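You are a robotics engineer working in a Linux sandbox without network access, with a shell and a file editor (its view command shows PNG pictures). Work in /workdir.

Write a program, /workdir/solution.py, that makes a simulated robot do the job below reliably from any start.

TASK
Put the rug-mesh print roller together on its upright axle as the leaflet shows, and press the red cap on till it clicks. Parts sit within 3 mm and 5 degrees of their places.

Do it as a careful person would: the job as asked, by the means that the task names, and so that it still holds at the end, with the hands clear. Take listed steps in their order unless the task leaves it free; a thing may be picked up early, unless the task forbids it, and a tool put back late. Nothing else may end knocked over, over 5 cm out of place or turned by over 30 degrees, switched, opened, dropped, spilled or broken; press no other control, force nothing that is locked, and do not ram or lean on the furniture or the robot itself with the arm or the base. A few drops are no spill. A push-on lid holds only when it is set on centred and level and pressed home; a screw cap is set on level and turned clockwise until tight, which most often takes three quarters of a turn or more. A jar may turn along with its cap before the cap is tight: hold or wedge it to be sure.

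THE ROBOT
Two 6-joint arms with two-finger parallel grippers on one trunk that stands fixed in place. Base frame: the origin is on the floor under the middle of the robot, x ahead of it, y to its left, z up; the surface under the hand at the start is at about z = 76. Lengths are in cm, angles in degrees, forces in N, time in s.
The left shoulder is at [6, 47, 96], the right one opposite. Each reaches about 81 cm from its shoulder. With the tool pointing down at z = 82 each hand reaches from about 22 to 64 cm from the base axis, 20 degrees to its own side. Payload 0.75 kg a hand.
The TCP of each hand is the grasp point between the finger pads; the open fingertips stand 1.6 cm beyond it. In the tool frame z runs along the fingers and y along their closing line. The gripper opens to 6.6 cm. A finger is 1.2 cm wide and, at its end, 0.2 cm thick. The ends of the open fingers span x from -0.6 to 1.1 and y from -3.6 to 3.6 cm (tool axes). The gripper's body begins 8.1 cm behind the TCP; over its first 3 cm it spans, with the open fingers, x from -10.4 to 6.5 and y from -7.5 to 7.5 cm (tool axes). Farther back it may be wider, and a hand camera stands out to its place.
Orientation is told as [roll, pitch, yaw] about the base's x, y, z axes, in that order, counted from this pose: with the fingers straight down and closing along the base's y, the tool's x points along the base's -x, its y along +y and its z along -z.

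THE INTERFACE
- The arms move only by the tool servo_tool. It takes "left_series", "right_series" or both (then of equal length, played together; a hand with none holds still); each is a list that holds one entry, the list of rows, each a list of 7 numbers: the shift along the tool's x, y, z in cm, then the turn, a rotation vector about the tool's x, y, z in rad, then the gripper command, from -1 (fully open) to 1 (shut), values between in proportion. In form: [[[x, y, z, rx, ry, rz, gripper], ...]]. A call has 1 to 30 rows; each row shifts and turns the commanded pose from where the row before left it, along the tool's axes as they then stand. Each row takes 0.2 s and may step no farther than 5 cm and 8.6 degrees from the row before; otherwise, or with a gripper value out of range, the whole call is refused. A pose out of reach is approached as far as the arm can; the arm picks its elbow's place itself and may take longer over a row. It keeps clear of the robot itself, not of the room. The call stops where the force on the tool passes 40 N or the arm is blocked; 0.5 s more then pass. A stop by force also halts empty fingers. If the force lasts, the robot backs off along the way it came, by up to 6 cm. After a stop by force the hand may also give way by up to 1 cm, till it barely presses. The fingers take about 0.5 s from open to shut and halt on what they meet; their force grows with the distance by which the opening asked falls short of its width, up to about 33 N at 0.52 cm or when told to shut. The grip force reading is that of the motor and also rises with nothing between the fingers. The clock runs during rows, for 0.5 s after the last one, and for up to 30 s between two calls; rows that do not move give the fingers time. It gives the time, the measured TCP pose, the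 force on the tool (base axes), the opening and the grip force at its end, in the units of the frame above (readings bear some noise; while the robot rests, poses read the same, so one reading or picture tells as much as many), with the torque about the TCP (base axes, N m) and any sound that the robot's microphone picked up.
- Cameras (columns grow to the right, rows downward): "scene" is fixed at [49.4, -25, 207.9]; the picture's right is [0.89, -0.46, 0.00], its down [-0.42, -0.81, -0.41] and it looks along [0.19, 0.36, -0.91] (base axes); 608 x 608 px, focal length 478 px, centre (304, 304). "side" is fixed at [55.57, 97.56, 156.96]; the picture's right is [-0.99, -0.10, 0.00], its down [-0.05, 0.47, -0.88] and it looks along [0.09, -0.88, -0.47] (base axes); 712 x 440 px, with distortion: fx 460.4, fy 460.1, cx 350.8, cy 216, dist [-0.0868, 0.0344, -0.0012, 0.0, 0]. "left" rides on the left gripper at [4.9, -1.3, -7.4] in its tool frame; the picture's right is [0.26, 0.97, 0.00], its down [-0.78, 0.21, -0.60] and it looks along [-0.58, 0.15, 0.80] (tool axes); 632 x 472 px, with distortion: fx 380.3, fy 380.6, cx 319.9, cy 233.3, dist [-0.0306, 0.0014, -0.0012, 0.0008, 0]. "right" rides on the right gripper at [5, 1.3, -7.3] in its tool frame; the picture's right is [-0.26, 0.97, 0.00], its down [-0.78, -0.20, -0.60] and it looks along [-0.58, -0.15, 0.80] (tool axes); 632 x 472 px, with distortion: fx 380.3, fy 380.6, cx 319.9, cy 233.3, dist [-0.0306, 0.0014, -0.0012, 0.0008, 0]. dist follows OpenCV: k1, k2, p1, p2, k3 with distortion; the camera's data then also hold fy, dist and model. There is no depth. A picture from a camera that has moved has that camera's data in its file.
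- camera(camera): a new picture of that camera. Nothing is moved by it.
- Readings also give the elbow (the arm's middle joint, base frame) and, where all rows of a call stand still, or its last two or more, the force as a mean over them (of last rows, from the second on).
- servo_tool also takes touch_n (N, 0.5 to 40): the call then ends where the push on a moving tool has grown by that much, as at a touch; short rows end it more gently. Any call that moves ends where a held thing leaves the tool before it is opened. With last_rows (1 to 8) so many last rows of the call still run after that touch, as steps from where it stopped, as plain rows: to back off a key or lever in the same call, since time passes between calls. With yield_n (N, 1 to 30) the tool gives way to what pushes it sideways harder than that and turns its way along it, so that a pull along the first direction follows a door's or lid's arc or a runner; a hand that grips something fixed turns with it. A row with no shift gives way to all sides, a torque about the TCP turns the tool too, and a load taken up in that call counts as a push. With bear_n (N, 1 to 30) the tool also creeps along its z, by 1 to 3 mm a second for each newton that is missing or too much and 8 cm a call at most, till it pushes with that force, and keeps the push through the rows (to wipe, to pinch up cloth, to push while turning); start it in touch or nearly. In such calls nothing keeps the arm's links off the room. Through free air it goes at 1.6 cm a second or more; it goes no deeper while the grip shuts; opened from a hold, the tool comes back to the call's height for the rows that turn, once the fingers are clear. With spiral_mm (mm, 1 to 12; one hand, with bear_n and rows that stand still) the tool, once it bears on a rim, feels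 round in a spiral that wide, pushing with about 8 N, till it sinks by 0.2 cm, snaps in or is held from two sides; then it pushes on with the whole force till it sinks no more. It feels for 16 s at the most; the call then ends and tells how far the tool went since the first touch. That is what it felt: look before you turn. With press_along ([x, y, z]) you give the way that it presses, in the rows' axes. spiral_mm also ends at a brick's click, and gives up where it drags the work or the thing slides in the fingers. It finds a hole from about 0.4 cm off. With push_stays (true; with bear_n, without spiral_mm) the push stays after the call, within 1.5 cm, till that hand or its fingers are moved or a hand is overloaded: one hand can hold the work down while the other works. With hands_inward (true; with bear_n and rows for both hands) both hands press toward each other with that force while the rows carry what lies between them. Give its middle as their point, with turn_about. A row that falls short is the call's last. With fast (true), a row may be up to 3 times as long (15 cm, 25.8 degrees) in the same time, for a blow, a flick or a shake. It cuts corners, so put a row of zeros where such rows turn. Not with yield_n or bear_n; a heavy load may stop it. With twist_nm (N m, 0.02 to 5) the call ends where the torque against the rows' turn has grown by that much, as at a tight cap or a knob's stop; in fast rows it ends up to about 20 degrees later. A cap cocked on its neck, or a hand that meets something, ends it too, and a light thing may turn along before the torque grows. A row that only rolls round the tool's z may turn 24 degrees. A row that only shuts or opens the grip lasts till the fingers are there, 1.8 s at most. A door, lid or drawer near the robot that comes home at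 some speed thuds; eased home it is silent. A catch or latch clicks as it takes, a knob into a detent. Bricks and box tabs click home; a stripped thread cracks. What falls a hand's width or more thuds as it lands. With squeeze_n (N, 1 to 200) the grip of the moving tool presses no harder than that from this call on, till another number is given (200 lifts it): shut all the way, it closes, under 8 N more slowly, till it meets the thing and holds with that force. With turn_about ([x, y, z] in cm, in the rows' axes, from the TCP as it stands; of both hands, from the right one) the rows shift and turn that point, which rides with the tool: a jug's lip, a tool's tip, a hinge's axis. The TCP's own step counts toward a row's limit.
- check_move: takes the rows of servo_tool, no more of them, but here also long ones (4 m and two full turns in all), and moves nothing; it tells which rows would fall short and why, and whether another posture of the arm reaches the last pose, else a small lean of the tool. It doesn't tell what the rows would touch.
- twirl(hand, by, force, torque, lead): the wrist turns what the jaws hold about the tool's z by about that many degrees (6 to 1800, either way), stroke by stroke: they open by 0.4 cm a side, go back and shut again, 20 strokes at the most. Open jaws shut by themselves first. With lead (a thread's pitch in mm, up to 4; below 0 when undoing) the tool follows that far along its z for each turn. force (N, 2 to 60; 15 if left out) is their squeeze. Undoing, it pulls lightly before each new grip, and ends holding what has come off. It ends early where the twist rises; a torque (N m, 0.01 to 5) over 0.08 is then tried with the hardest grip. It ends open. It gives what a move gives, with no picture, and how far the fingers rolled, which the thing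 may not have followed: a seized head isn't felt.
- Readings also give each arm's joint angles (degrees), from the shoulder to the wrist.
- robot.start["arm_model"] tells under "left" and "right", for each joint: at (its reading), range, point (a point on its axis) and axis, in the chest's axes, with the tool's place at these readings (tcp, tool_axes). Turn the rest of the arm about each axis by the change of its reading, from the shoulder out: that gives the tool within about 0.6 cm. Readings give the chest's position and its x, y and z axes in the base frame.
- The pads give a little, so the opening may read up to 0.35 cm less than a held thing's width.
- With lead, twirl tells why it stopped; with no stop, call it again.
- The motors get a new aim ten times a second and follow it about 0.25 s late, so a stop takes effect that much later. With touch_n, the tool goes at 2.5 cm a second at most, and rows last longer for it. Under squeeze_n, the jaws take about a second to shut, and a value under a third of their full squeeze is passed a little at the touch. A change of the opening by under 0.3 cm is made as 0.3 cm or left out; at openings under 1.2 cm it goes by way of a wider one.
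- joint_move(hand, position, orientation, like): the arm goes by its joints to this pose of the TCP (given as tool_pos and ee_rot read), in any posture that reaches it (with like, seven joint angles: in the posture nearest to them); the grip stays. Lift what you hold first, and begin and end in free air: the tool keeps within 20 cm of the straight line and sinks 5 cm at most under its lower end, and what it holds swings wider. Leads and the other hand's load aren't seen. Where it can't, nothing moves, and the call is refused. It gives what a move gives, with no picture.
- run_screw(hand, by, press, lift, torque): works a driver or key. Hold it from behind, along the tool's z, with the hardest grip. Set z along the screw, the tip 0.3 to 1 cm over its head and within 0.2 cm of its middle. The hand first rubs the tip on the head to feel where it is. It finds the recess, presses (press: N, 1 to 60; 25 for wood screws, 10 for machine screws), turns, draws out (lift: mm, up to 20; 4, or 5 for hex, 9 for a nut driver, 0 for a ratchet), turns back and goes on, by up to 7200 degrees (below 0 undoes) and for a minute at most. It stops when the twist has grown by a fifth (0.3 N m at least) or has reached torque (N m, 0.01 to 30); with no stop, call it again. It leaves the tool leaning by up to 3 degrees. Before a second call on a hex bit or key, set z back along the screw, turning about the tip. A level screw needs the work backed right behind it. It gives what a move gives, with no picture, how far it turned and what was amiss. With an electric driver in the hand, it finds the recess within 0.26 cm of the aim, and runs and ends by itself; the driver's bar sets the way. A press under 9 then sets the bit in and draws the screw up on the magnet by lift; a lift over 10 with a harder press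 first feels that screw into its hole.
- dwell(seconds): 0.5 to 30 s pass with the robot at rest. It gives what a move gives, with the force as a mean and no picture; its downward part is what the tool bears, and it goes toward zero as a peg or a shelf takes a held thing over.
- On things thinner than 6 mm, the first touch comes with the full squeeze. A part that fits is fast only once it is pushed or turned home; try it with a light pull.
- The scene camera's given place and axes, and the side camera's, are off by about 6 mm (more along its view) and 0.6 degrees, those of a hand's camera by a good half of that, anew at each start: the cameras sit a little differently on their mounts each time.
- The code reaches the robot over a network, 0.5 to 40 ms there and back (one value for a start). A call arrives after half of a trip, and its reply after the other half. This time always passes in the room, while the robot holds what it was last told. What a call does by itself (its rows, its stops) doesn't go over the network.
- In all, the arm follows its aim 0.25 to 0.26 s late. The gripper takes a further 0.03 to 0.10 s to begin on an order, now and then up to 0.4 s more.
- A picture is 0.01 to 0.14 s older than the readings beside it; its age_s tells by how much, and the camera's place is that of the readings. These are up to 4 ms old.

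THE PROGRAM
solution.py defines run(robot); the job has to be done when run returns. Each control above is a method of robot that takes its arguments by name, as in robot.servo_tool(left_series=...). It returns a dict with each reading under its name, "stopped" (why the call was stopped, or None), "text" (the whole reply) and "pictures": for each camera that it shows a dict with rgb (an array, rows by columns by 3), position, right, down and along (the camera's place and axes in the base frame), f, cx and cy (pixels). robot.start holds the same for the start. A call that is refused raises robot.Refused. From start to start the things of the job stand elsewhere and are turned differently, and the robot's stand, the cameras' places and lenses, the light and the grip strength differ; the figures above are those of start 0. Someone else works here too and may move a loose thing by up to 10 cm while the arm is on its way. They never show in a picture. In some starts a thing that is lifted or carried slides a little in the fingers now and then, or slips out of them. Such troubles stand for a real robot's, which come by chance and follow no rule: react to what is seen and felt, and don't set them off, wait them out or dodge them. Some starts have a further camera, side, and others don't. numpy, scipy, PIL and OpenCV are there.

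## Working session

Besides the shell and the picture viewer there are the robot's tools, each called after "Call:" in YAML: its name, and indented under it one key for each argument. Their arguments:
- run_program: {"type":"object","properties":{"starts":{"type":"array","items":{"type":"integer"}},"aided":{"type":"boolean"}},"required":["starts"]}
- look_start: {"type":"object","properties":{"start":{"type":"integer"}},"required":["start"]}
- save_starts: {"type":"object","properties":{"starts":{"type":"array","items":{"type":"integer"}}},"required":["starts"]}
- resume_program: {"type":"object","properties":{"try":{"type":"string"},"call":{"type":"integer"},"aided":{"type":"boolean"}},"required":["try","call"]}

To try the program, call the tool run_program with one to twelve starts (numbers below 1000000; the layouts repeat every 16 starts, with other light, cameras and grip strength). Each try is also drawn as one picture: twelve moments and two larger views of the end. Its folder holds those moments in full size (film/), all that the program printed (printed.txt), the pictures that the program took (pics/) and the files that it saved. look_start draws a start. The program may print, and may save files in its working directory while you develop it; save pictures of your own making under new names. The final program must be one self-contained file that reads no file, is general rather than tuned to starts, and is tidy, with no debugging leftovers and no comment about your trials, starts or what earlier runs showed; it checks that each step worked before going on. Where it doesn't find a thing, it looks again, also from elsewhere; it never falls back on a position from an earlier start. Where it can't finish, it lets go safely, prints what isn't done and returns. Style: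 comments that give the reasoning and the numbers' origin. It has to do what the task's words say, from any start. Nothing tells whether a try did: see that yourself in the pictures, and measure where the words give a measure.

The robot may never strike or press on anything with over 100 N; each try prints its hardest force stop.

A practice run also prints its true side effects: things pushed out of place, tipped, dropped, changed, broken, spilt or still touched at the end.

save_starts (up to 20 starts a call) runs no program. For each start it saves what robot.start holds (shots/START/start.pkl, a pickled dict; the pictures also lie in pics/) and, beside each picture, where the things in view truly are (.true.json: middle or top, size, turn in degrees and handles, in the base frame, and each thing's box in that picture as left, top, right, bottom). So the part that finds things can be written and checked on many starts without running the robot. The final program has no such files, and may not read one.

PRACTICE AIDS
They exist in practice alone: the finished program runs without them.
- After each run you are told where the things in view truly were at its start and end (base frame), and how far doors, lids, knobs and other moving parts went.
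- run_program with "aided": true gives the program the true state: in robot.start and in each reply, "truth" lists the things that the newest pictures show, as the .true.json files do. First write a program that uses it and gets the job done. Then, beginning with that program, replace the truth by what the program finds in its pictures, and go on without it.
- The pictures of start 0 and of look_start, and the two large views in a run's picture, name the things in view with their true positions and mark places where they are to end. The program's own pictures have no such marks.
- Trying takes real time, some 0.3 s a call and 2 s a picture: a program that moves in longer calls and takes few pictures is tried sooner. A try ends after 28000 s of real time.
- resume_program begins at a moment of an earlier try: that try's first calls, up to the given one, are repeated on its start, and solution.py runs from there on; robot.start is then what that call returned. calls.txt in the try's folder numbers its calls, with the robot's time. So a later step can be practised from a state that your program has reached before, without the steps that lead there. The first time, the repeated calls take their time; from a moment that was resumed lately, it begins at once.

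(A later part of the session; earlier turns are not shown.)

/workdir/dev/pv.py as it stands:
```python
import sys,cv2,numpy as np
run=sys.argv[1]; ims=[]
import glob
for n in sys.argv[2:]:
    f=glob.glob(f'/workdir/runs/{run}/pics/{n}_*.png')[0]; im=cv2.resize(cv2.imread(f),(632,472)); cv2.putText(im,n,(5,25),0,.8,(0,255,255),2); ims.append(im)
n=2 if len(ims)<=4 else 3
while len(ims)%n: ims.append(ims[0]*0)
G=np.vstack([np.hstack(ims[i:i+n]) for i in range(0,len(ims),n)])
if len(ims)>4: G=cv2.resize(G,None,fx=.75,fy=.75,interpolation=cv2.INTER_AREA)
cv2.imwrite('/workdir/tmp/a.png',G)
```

Call:
run_program:
  starts: [500,501,502,503,504,505,506,507,508,509,510,511]

```text
start 500: the program ran to its end; ended at 476 s after 425 calls; force stops 0; side effects: none; picture: runs/020_start500/film.png
truly, at the start (base frame, cm): roller end disc middle [50.4, 6.9, 77.3], turned -134.0 degrees; wooden roller core middle [52.2, -8.6, 79.0], turned -139.0 degrees; mesh roller sleeve middle [52.3, 20.0, 79.0], turned -56.0 degrees; roller end disc middle [30.8, 4.0, 76.9], turned 95.0 degrees; red axle cap middle [33.6, -4.1, 77.6], turned 90.0 degrees; roller frame middle [44.0, -9.8, 82.0], turned -90.0 degrees; roller project board middle [41.5, -5.0, 79.5], turned -90.0 degrees; rug grip mesh middle [61.9, 22.6, 76.1], its own corners [[59.6, 25.9, 76.1], [58.5, 20.5, 76.1], [64.6, 19.2, 76.1], [65.7, 24.7, 76.1]], 100% lying open; sponge middle [59.5, 34.0, 77.4]
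truly, at the end (base frame, cm): roller end disc middle [44.0, -1.6, 85.9], turned -141.0 degrees; wooden roller core middle [44.0, -1.6, 82.5], turned -129.0 degrees; mesh roller sleeve middle [44.0, -1.7, 82.5], turned -78.0 degrees; roller end disc middle [44.0, -1.5, 79.1], turned 32.0 degrees; red axle cap middle [44.0, -1.5, 87.1], turned 68.0 degrees; roller frame middle [44.0, -9.8, 82.0], turned -90.0 degrees; brayer roller middle [60.0, -41.5, 77.5], turned to 0.3 degrees (shut 0.0, open 360.0); sponge middle [59.5, 34.0, 77.4]; brayer middle [59.5, -48.1, 77.1], turned 86.0 degrees; roller project board middle [41.5, -5.0, 79.5], turned -90.0 degrees
truly, parts that move: brayer roller turns from 0 (shut) to 360 (open) degrees: 0.3 at the start, 0.3 to 0.3 on the way, 0.3 at the end; teal paint flip lid turns from 0 (shut) to 160 (open) degrees: -0 at the start, -0 to -0 on the way, -0 at the end; white paint flip lid turns from 0 (shut) to 160 (open) degrees: -0 at the start, -0 to -0 on the way, -0 at the end
The roller is together and its cap has clicked.

start 501: the program ran to its end; ended at 460 s after 421 calls; force stops 0; side effects: none; picture: runs/020_start501/film.png
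truly, at the start (base frame, cm): roller end disc middle [52.5, 18.0, 76.4], turned 83.0 degrees; wooden roller core middle [45.5, 13.8, 79.9], turned -151.0 degrees; mesh roller sleeve middle [35.9, 13.2, 79.9], turned 108.0 degrees; roller end disc middle [50.8, 3.3, 77.2], turned -139.0 degrees; red axle cap middle [34.2, -10.9, 77.6], turned -43.0 degrees; roller frame middle [44.0, 0.2, 82.0], turned -90.0 degrees; roller project board middle [41.5, 5.0, 79.5], turned -90.0 degrees
truly, at the end (base frame, cm): roller end disc middle [43.8, 8.5, 85.9], turned 53.0 degrees; wooden roller core middle [43.9, 8.5, 82.5], turned -157.0 degrees; mesh roller sleeve middle [43.9, 8.4, 82.5], turned 109.0 degrees; roller end disc middle [43.9, 8.5, 79.1], turned 139.0 degrees; red axle cap middle [43.9, 8.5, 87.1], turned -28.0 degrees; sponge middle [59.5, 44.0, 77.4]; brayer middle [59.5, -38.1, 77.1], turned 86.0 degrees; brayer roller middle [60.0, -31.5, 77.5], turned to 0.3 degrees (shut 0.0, open 360.0); roller frame middle [44.0, 0.1, 82.0], turned -90.0 degrees
truly, parts that move: brayer roller turns from 0 (shut) to 360 (open) degrees: 0.3 at the start, 0.3 to 0.3 on the way, 0.3 at the end; white paint flip lid turns from 0 (shut) to 160 (open) degrees: -0 at the start, -0 to -0 on the way, -0 at the end; teal paint flip lid turns from 0 (shut) to 160 (open) degrees: -0 at the start, -0 to -0 on the way, -0 at the end
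The roller is together and its cap has clicked.

start 502: the program ran to its end; ended at 466 s after 416 calls; force stops 0; side effects: none; picture: runs/020_start502/film.png
truly, at the start (base frame, cm): roller end disc middle [47.5, 6.0, 76.4], turned 69.0 degrees; wooden roller core middle [35.3, 11.7, 79.9], turned 92.0 degrees; mesh roller sleeve middle [44.7, -7.7, 79.9], turned 28.0 degrees; roller end disc middle [30.8, 5.9, 77.3], turned -15.0 degrees; red axle cap middle [29.3, -18.4, 77.6], turned -29.0 degrees; roller frame middle [39.0, -4.8, 82.0], turned -90.0 degrees; roller project board middle [36.5, 0.0, 79.5], turned -90.0 degrees; rug grip mesh middle [56.9, 27.6, 76.1], its own corners [[54.6, 30.9, 76.1], [53.5, 25.4, 76.1], [59.6, 24.2, 76.1], [60.7, 29.7, 76.1]], 100% lying open; sponge middle [54.5, 39.0, 77.4]; brayer roller middle [55.0, -36.5, 77.5], turned to 0.3 degrees (shut 0.0, open 360.0)
truly, at the end (base frame, cm): roller end disc middle [39.0, 3.6, 79.1], turned 36.0 degrees; wooden roller core middle [39.0, 3.6, 82.5], turned 93.0 degrees; mesh roller sleeve middle [39.0, 3.6, 82.5], turned 51.0 degrees; roller end disc middle [38.9, 3.6, 85.9], turned -22.0 degrees; red axle cap middle [38.9, 3.6, 87.1], turned -10.0 degrees; brayer roller middle [55.0, -36.5, 77.5], turned to 0.3 degrees (shut 0.0, open 360.0); sponge middle [54.5, 39.0, 77.4]; brayer middle [54.5, -43.1, 77.1], turned 86.0 degrees; roller frame middle [39.0, -4.7, 82.0], turned -90.0 degrees; rug grip mesh middle [56.9, 27.6, 76.1], its own corners [[54.6, 30.9, 76.1], [53.5, 25.4, 76.1], [59.6, 24.2, 76.1], [60.7, 29.7, 76.1]], 100% lying open
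truly, parts that move: brayer roller turns from 0 (shut) to 360 (open) degrees: 0.3 at the start, 0.3 to 0.3 on the way, 0.3 at the end; white paint flip lid turns from 0 (shut) to 160 (open) degrees: -0 at the start, -0 to -0 on the way, -0 at the end; teal paint flip lid turns from 0 (shut) to 160 (open) degrees: -0 at the start, -0 to -0 on the way, -0 at the end
The roller is together and its cap has clicked.

start 503: the program ran to its end; ended at 674 s after 572 calls; force stops 0; side effects: none; picture: runs/020_start503/film.png
truly, at the start (base frame, cm): roller end disc middle [31.9, 3.1, 77.1], turned -54.0 degrees; wooden roller core middle [33.9, -6.3, 79.9], turned 104.0 degrees; mesh roller sleeve middle [55.6, -10.1, 78.0], turned 91.0 degrees; roller end disc middle [35.9, 9.2, 77.3], turned 94.0 degrees; red axle cap middle [42.4, -17.1, 77.6], turned -83.0 degrees; roller project board middle [41.5, 0.0, 79.5], turned -90.0 degrees; roller frame middle [44.0, -4.8, 82.0], turned -90.0 degrees; rug grip mesh middle [61.9, 27.6, 76.1], its own corners [[59.6, 30.9, 76.1], [58.5, 25.4, 76.1], [64.6, 24.2, 76.1], [65.7, 29.7, 76.1]], 100% lying open
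truly, at the end (base frame, cm): roller end disc middle [44.0, 3.4, 85.9], turned 34.0 degrees; wooden roller core middle [44.0, 3.5, 82.5], turned 112.0 degrees; mesh roller sleeve middle [44.1, 3.5, 82.5], turned -158.0 degrees; roller end disc middle [44.0, 3.5, 79.1], turned 101.0 degrees; red axle cap middle [44.0, 3.4, 87.1], turned -100.0 degrees; sponge middle [59.5, 39.0, 77.4]; roller frame middle [44.0, -4.9, 82.0], turned -90.0 degrees; brayer roller middle [60.0, -36.5, 77.5], turned to 0.3 degrees (shut 0.0, open 360.0); brayer middle [59.5, -43.1, 77.1], turned 86.0 degrees
truly, parts that move: brayer roller turns from 0 (shut) to 360 (open) degrees: 0.3 at the start, 0.3 to 0.3 on the way, 0.3 at the end; teal paint flip lid turns from 0 (shut) to 160 (open) degrees: -0 at the start, -0 to -0 on the way, -0 at the end; white paint flip lid turns from 0 (shut) to 160 (open) degrees: -0 at the start, -0 to -0 on the way, -0 at the end
Trouble: the sleeve is not where it was
The roller is together and its cap has clicked.

start 504: the program ran to its end; ended at 468 s after 422 calls; force stops 0; side effects: none; picture: runs/020_start504/film.png
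truly, at the start (base frame, cm): roller end disc middle [49.3, 8.0, 77.3], turned -112.0 degrees; wooden roller core middle [39.4, 2.5, 79.9], turned 12.0 degrees; mesh roller sleeve middle [46.9, 17.2, 79.9], turned -127.0 degrees; roller end disc middle [32.0, -1.6, 77.1], turned -140.0 degrees; red axle cap middle [39.0, -12.3, 77.6], turned -38.0 degrees; roller frame middle [44.0, -9.8, 82.0], turned -90.0 degrees; roller project board middle [41.5, -5.0, 79.5], turned -90.0 degrees; brayer roller middle [60.0, -41.5, 77.5], turned to 0.3 degrees (shut 0.0, open 360.0); rug grip mesh middle [61.9, 22.6, 76.1], its own corners [[59.6, 25.9, 76.1], [58.5, 20.4, 76.1], [64.6, 19.2, 76.1], [65.7, 24.7, 76.1]], 100% lying open; sponge middle [59.5, 34.0, 77.4]
truly, at the end (base frame, cm): roller end disc middle [44.0, -1.5, 79.1], turned -123.0 degrees; wooden roller core middle [44.0, -1.5, 82.5], turned 12.0 degrees; mesh roller sleeve middle [44.1, -1.5, 82.5], turned -148.0 degrees; roller end disc middle [44.1, -1.5, 85.9], turned 127.0 degrees; red axle cap middle [44.2, -1.5, 87.1], turned -9.0 degrees; roller frame middle [44.0, -9.8, 82.0], turned -90.0 degrees; sponge middle [59.5, 34.0, 77.4]; brayer roller middle [60.0, -41.5, 77.5], turned to 0.3 degrees (shut 0.0, open 360.0); brayer middle [59.5, -48.1, 77.1], turned 86.0 degrees; roller project board middle [41.5, -5.0, 79.5], turned -90.0 degrees
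truly, parts that move: brayer roller turns from 0 (shut) to 360 (open) degrees: 0.3 at the start, 0.3 to 0.3 on the way, 0.3 at the end; white paint flip lid turns from 0 (shut) to 160 (open) degrees: -0 at the start, -0 to -0 on the way, -0 at the end
The roller is together and its cap has clicked.

start 505: the program ran to its end; ended at 479 s after 422 calls; force stops 0; side effects: none; picture: runs/020_start505/film.png
truly, at the start (base frame, cm): roller end disc middle [50.1, 19.6, 77.3], turned 21.0 degrees; wooden roller core middle [35.6, 9.0, 79.9], turned 82.0 degrees; mesh roller sleeve middle [40.3, 17.9, 79.9], turned -179.0 degrees; roller end disc middle [49.1, -6.3, 77.3], turned -68.0 degrees; red axle cap middle [42.3, -20.9, 76.7], turned 126.0 degrees; roller project board middle [41.5, 5.0, 79.5], turned -90.0 degrees; roller frame middle [44.0, 0.2, 82.0], turned -90.0 degrees; rug grip mesh middle [61.9, 32.6, 76.1], its own corners [[59.6, 35.9, 76.1], [58.5, 30.5, 76.1], [64.6, 29.2, 76.1], [65.7, 34.7, 76.1]], 100% lying open; sponge middle [59.5, 44.0, 77.4]
truly, at the end (base frame, cm): roller end disc middle [43.9, 8.4, 85.9], turned 6.0 degrees; wooden roller core middle [43.9, 8.5, 82.5], turned 82.0 degrees; mesh roller sleeve middle [43.9, 8.5, 82.5], turned 175.0 degrees; roller end disc middle [43.9, 8.5, 79.1], turned -106.0 degrees; red axle cap middle [43.9, 8.5, 87.1], turned -95.0 degrees; brayer middle [59.5, -38.1, 77.1], turned 86.0 degrees; sponge middle [59.5, 44.0, 77.4]; brayer roller middle [60.0, -31.5, 77.5], turned to 0.3 degrees (shut 0.0, open 360.0); rug grip mesh middle [61.9, 32.6, 76.1], its own corners [[59.6, 35.9, 76.1], [58.5, 30.5, 76.1], [64.6, 29.2, 76.1], [65.7, 34.7, 76.1]],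 100% lying open; roller project board middle [41.5, 5.0, 79.5], turned -90.0 degrees
truly, parts that move: brayer roller turns from 0 (shut) to 360 (open) degrees: 0.3 at the start, 0.3 to 0.3 on the way, 0.3 at the end; teal paint flip lid turns from 0 (shut) to 160 (open) degrees: -0 at the start, -0 to -0 on the way, -0 at the end; sepia ink pad lid turns from 0 (shut) to 170 (open) degrees: -0 at the start, -0 to -0 on the way, -0 at the end
The roller is together and its cap has clicked.

start 506: the program ran to its end; ended at 514 s after 477 calls; force stops 0; side effects: none; picture: runs/020_start506/film.png
truly, at the start (base frame, cm): roller end disc middle [34.0, -20.1, 77.3], turned 155.0 degrees; wooden roller core middle [44.8, 4.0, 79.9], turned -21.0 degrees; mesh roller sleeve middle [29.6, -14.0, 79.9], turned -85.0 degrees; roller end disc middle [26.2, -4.1, 76.9], turned 67.0 degrees; red axle cap middle [35.4, 2.2, 77.6], turned 43.0 degrees; roller frame middle [39.0, -4.8, 82.0], turned -90.0 degrees; roller project board middle [36.5, 0.0, 79.5], turned -90.0 degrees; rug grip mesh middle [56.9, 27.6, 76.1], its own corners [[54.6, 30.9, 76.1], [53.5, 25.4, 76.1], [59.6, 24.2, 76.1], [60.7, 29.7, 76.1]], 100% lying open; journal page middle [69.9, 1.8, 76.1], its own corners [[57.0, 10.9, 76.1], [58.1, -7.3, 76.1], [82.3, -6.3, 76.1], [82.0, 11.9, 76.1]], 100% lying open; craft mat middle [70.3, 1.0, 76.0], its own corners [[50.0, 26.2, 76.0], [50.0, -24.2, 76.0], [90.6, -24.2, 76.0], [90.6, 26.2, 76.0]], 100% lying open
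truly, at the end (base frame, cm): roller end disc middle [39.0, 3.6, 79.1], turned 110.0 degrees; wooden roller core middle [39.0, 3.5, 82.5], turned -48.0 degrees; mesh roller sleeve middle [39.0, 3.5, 82.5], turned -77.0 degrees; roller end disc middle [38.9, 3.6, 85.9], turned 152.0 degrees; red axle cap middle [38.9, 3.6, 87.1], turned 90.0 degrees; roller frame middle [39.0, -4.8, 82.0], turned -90.0 degrees; sponge middle [54.5, 39.0, 77.4]; brayer roller middle [55.0, -36.5, 77.5], turned to 0.3 degrees (shut 0.0, open 360.0); brayer middle [54.5, -43.1, 77.1], turned 86.0 degrees; rug grip mesh middle [56.9, 27.6, 76.1], its own corners [[54.6, 30.9, 76.1], [53.5, 25.4, 76.1], [59.6, 24.2, 76.1], [60.7, 29.7, 76.1]], 100% lying open
truly, parts that move: brayer roller turns from 0 (shut) to 360 (open) degrees: 0.3 at the start, 0.3 to 0.3 on the way, 0.3 at the end; white paint flip lid turns from 0 (shut) to 160 (open) degrees: -0 at the start, -0 to -0 on the way, -0 at the end; teal paint flip lid turns from 0 (shut) to 160 (open) degrees: -0 at the start, -0 to -0 on the way, -0 at the end
The roller is together and its cap has clicked.

start 507: the program ran to its end; ended at 485 s after 422 calls; force stops 0; side effects: none; picture: runs/020_start507/film.png
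truly, at the start (base frame, cm): roller end disc middle [31.4, 19.4, 77.0], turned -103.0 degrees; wooden roller core middle [39.8, 4.0, 79.9], turned 175.0 degrees; mesh roller sleeve middle [33.3, -9.7, 79.9], turned -72.0 degrees; roller end disc middle [38.2, 13.3, 77.3], turned 151.0 degrees; red axle cap middle [31.0, -15.8, 76.7], turned -180.0 degrees; roller frame middle [44.0, 0.2, 82.0], turned -90.0 degrees; roller project board middle [41.5, 5.0, 79.5], turned -90.0 degrees
truly, at the end (base frame, cm): roller end disc middle [44.1, 8.5, 85.9], turned -4.0 degrees; wooden roller core middle [44.0, 8.4, 82.5], turned 157.0 degrees; mesh roller sleeve middle [44.1, 8.4, 82.5], turned -49.0 degrees; roller end disc middle [44.0, 8.5, 79.1], turned 128.0 degrees; red axle cap middle [44.1, 8.5, 87.1], turned 59.0 degrees; brayer middle [59.5, -38.1, 77.1], turned 86.0 degrees; sponge middle [59.5, 44.0, 77.4]; brayer roller middle [60.0, -31.5, 77.5], turned to 0.3 degrees (shut 0.0, open 360.0); rug grip mesh middle [61.9, 32.6, 76.1], its own corners [[59.6, 35.9, 76.1], [58.5, 30.5, 76.1], [64.6, 29.2, 76.1], [65.7, 34.7, 76.1]], 100% lying open; roller project board middle [41.5, 5.0, 79.5], turned -90.0 degrees; roller frame middle [44.0, 0.2, 82.0], turned -90.0 degrees
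truly, parts that move: brayer roller turns from 0 (shut) to 360 (open) degrees: 0.3 at the start, 0.3 to 0.3 on the way, 0.3 at the end
The roller is together and its cap has clicked.

start 508: the program ran to its end; ended at 520 s after 454 calls; force stops 0; side effects: none; picture: runs/020_start508/film.png
truly, at the start (base frame, cm): roller end disc middle [35.6, 17.0, 76.9], turned -24.0 degrees; wooden roller core middle [54.3, 14.5, 79.9], turned -94.0 degrees; mesh roller sleeve middle [38.7, 7.5, 79.9], turned 74.0 degrees; roller end disc middle [38.5, -15.4, 76.9], turned -60.0 degrees; red axle cap middle [35.9, 1.0, 76.7], turned 77.0 degrees; roller frame middle [49.0, 5.2, 82.0], turned -90.0 degrees; roller project board middle [46.5, 10.0, 79.5], turned -90.0 degrees
truly, at the end (base frame, cm): roller end disc middle [49.0, 13.4, 79.1], turned 95.0 degrees; wooden roller core middle [48.8, 13.5, 82.5], turned -119.0 degrees; mesh roller sleeve middle [48.8, 13.5, 82.4], turned 83.0 degrees; roller end disc middle [48.8, 13.4, 85.9], turned 68.0 degrees; red axle cap middle [48.7, 13.4, 87.1], turned 61.0 degrees; roller project board middle [46.5, 10.0, 79.5], turned -90.0 degrees
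truly, parts that move: brayer roller turns from 0 (shut) to 360 (open) degrees: 0.3 at the start, 0.3 to 0.3 on the way, 0.3 at the end; white paint flip lid turns from 0 (shut) to 160 (open) degrees: -0 at the start, -0 to -0 on the way, -0 at the end; teal paint flip lid turns from 0 (shut) to 160 (open) degrees: -0 at the start, -0 to -0 on the way, -0 at the end
The roller is together and its cap has clicked.

start 509: the program ran to its end; ended at 503 s after 447 calls; force stops 0; side effects: none; picture: runs/020_start509/film.png
truly, at the start (base frame, cm): roller end disc middle [38.4, -20.3, 77.3], turned 86.0 degrees; wooden roller core middle [51.7, 9.2, 77.7], turned 85.0 degrees; mesh roller sleeve middle [43.6, -7.4, 79.9], turned 179.0 degrees; roller end disc middle [29.8, 0.2, 77.3], turned 177.0 degrees; red axle cap middle [43.9, 3.9, 77.6], turned -68.0 degrees; roller frame middle [39.0, -4.8, 82.0], turned -90.0 degrees; roller project board middle [36.5, 0.0, 79.5], turned -90.0 degrees; brayer roller middle [55.0, -36.5, 77.5], turned to 0.3 degrees (shut 0.0, open 360.0); brayer middle [54.5, -43.1, 77.1], turned 86.0 degrees; gear stamp middle [66.5, -35.5, 77.3], turned -86.0 degrees; clock stamp middle [66.0, -43.0, 77.3], turned -97.0 degrees
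truly, at the end (base frame, cm): roller end disc middle [39.0, 3.6, 79.1], turned 86.0 degrees; wooden roller core middle [38.9, 3.6, 82.5], turned -140.0 degrees; mesh roller sleeve middle [38.9, 3.5, 82.5], turned -146.0 degrees; roller end disc middle [38.9, 3.5, 85.9], turned 177.0 degrees; red axle cap middle [38.9, 3.5, 87.1], turned 3.0 degrees; sponge middle [54.5, 39.0, 77.4]; brayer roller middle [55.0, -36.5, 77.5], turned to 0.3 degrees (shut 0.0, open 360.0); brayer middle [54.5, -43.1, 77.1], turned 86.0 degrees; roller frame middle [39.0, -4.8, 82.0], turned -90.0 degrees; rug grip mesh middle [56.9, 27.6, 76.1], its own corners [[54.6, 30.9, 76.1], [53.5, 25.4, 76.1], [59.6, 24.2, 76.1], [60.7, 29.7, 76.1]], 100% lying open
truly, parts that move: brayer roller turns from 0 (shut) to 360 (open) degrees: 0.3 at the start, 0.3 to 0.3 on the way, 0.3 at the end; sepia ink pad lid turns from 0 (shut) to 170 (open) degrees: -0 at the start, -0 to -0 on the way, -0 at the end; white paint flip lid turns from 0 (shut) to 160 (open) degrees: -0 at the start, -0 to -0 on the way, -0 at the end; teal paint flip lid turns from 0 (shut) to 160 (open) degrees: -0 at the start, -0 to -0 on the way, -0 at the end
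The roller is together and its cap has clicked.

start 510: the program ran to its end; ended at 540 s after 464 calls; force stops 0; side effects: none; picture: runs/020_start510/film.png
truly, at the start (base frame, cm): roller end disc middle [30.8, 15.2, 76.9], turned -36.0 degrees; wooden roller core middle [39.8, -13.3, 79.9], turned -177.0 degrees; mesh roller sleeve middle [48.7, 17.7, 79.9], turned 121.0 degrees; roller end disc middle [38.2, -2.2, 77.3], turned 161.0 degrees; red axle cap middle [31.0, -9.6, 76.8], turned 94.0 degrees; roller frame middle [44.0, -9.8, 82.0], turned -90.0 degrees; roller project board middle [41.5, -5.0, 79.5], turned -90.0 degrees; rug grip mesh middle [61.9, 22.6, 76.1], its own corners [[59.6, 25.9, 76.1], [58.5, 20.4, 76.1], [64.6, 19.2, 76.1], [65.7, 24.7, 76.1]], 100% lying open; sponge middle [59.5, 34.0, 77.4]
truly, at the end (base frame, cm): roller end disc middle [44.0, -1.4, 79.1], turned 78.0 degrees; wooden roller core middle [44.0, -1.4, 82.5], turned -148.0 degrees; mesh roller sleeve middle [44.0, -1.4, 82.5], turned 105.0 degrees; roller end disc middle [44.0, -1.4, 85.9], turned 152.0 degrees; red axle cap middle [44.0, -1.4, 87.1], turned -50.0 degrees; roller frame middle [44.0, -9.8, 82.0], turned -90.0 degrees; brayer roller middle [60.0, -41.5, 77.5], turned to 0.3 degrees (shut 0.0, open 360.0); sponge middle [59.5, 34.0, 77.4]; brayer middle [59.5, -48.1, 77.1], turned 86.0 degrees
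truly, parts that move: brayer roller turns from 0 (shut) to 360 (open) degrees: 0.3 at the start, 0.3 to 0.3 on the way, 0.3 at the end
The roller is together and its cap has clicked.

start 511: the program ran to its end; ended at 643 s after 538 calls; force stops 0; side effects: none; picture: runs/020_start511/film.png
truly, at the start (base frame, cm): roller end disc middle [46.6, -9.8, 77.0], turned -131.0 degrees; wooden roller core middle [51.8, 13.2, 77.7], turned -84.0 degrees; mesh roller sleeve middle [28.8, 8.7, 79.9], turned 34.0 degrees; roller end disc middle [33.8, 0.8, 77.3], turned 44.0 degrees; red axle cap middle [34.9, 6.0, 77.6], turned -137.0 degrees; roller frame middle [39.0, -4.8, 82.0], turned -90.0 degrees; roller project board middle [36.5, 0.0, 79.5], turned -90.0 degrees; brayer roller middle [55.0, -36.5, 77.5], turned to 0.3 degrees (shut 0.0, open 360.0)
truly, at the end (base frame, cm): roller end disc middle [39.2, 3.4, 85.9], turned -101.0 degrees; wooden roller core middle [39.1, 3.4, 82.5], turned -7.0 degrees; mesh roller sleeve middle [39.1, 3.4, 82.5], turned 47.0 degrees; roller end disc middle [39.0, 3.5, 79.1], turned 29.0 degrees; red axle cap middle [39.2, 3.4, 87.1], turned -141.0 degrees; sponge middle [54.5, 39.0, 77.4]; brayer roller middle [55.0, -36.5, 77.5], turned to 0.3 degrees (shut 0.0, open 360.0); brayer middle [54.5, -43.1, 77.1], turned 86.0 degrees; roller frame middle [39.0, -4.9, 82.0], turned -91.0 degrees; rug grip mesh middle [56.9, 27.6, 76.1], its own corners [[54.6, 30.9, 76.1], [53.5, 25.4, 76.1], [59.6, 24.2, 76.1], [60.7, 29.7, 76.1]], 100% lying open
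truly, parts that move: brayer roller turns from 0 (shut) to 360 (open) degrees: 0.3 at the start, 0.3 to 0.3 on the way, 0.3 at the end; white paint flip lid turns from 0 (shut) to 160 (open) degrees: -0 at the start, -0 to -0 on the way, -0 at the end; teal paint flip lid turns from 0 (shut) to 160 (open) degrees: -0 at the start, -0 to -0 on the way, -0 at the end
Trouble: the left arm: stopped in row 6 (left hand): the held thing left the tool; the commanded pose is now the measured one
The roller is together and its cap has clicked.
```

```bash
cd /workdir && ls runs/018_start420/film runs/020_start508/film; python - <<'E'
import cv2,numpy as np
a=cv2.imread('runs/018_start420/film.png')[600:,120:520]; b=cv2.imread('runs/020_start508/film.png')[600:,120:520]
cv2.imwrite('tmp/a.png',np.hstack([cv2.resize(x[170:370,150:400],None,fx=2.8,fy=2.8,interpolation=cv2.INTER_CUBIC) for x in (a,b)]))
E
ls runs/020_start508/pics | grep png | sort -n | tail -3; cp tmp/a.png tmp/b.png; python dev/pv.py 020_start508 $(ls runs/020_start508/pics | grep png | sort -n | tail -2 | cut -d_ -f1)
```

```text
runs/018_start420/film:
00_0s.png
01_34s.png
02_92s.png
03_120s.png
04_170s.png
05_226s.png
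06_318s.png
07_450s.png
08_613s.png
09_722s.png
10_840s.png
11_944s.png

runs/020_start508/film:
00_0s.png
01_20s.png
02_46s.png
03_94s.png
04_118s.png
05_149s.png
06_186s.png
07_234s.png
08_289s.png
09_358s.png
10_442s.png
11_520s.png
483_left.png
489_left.png
492_left.png
```

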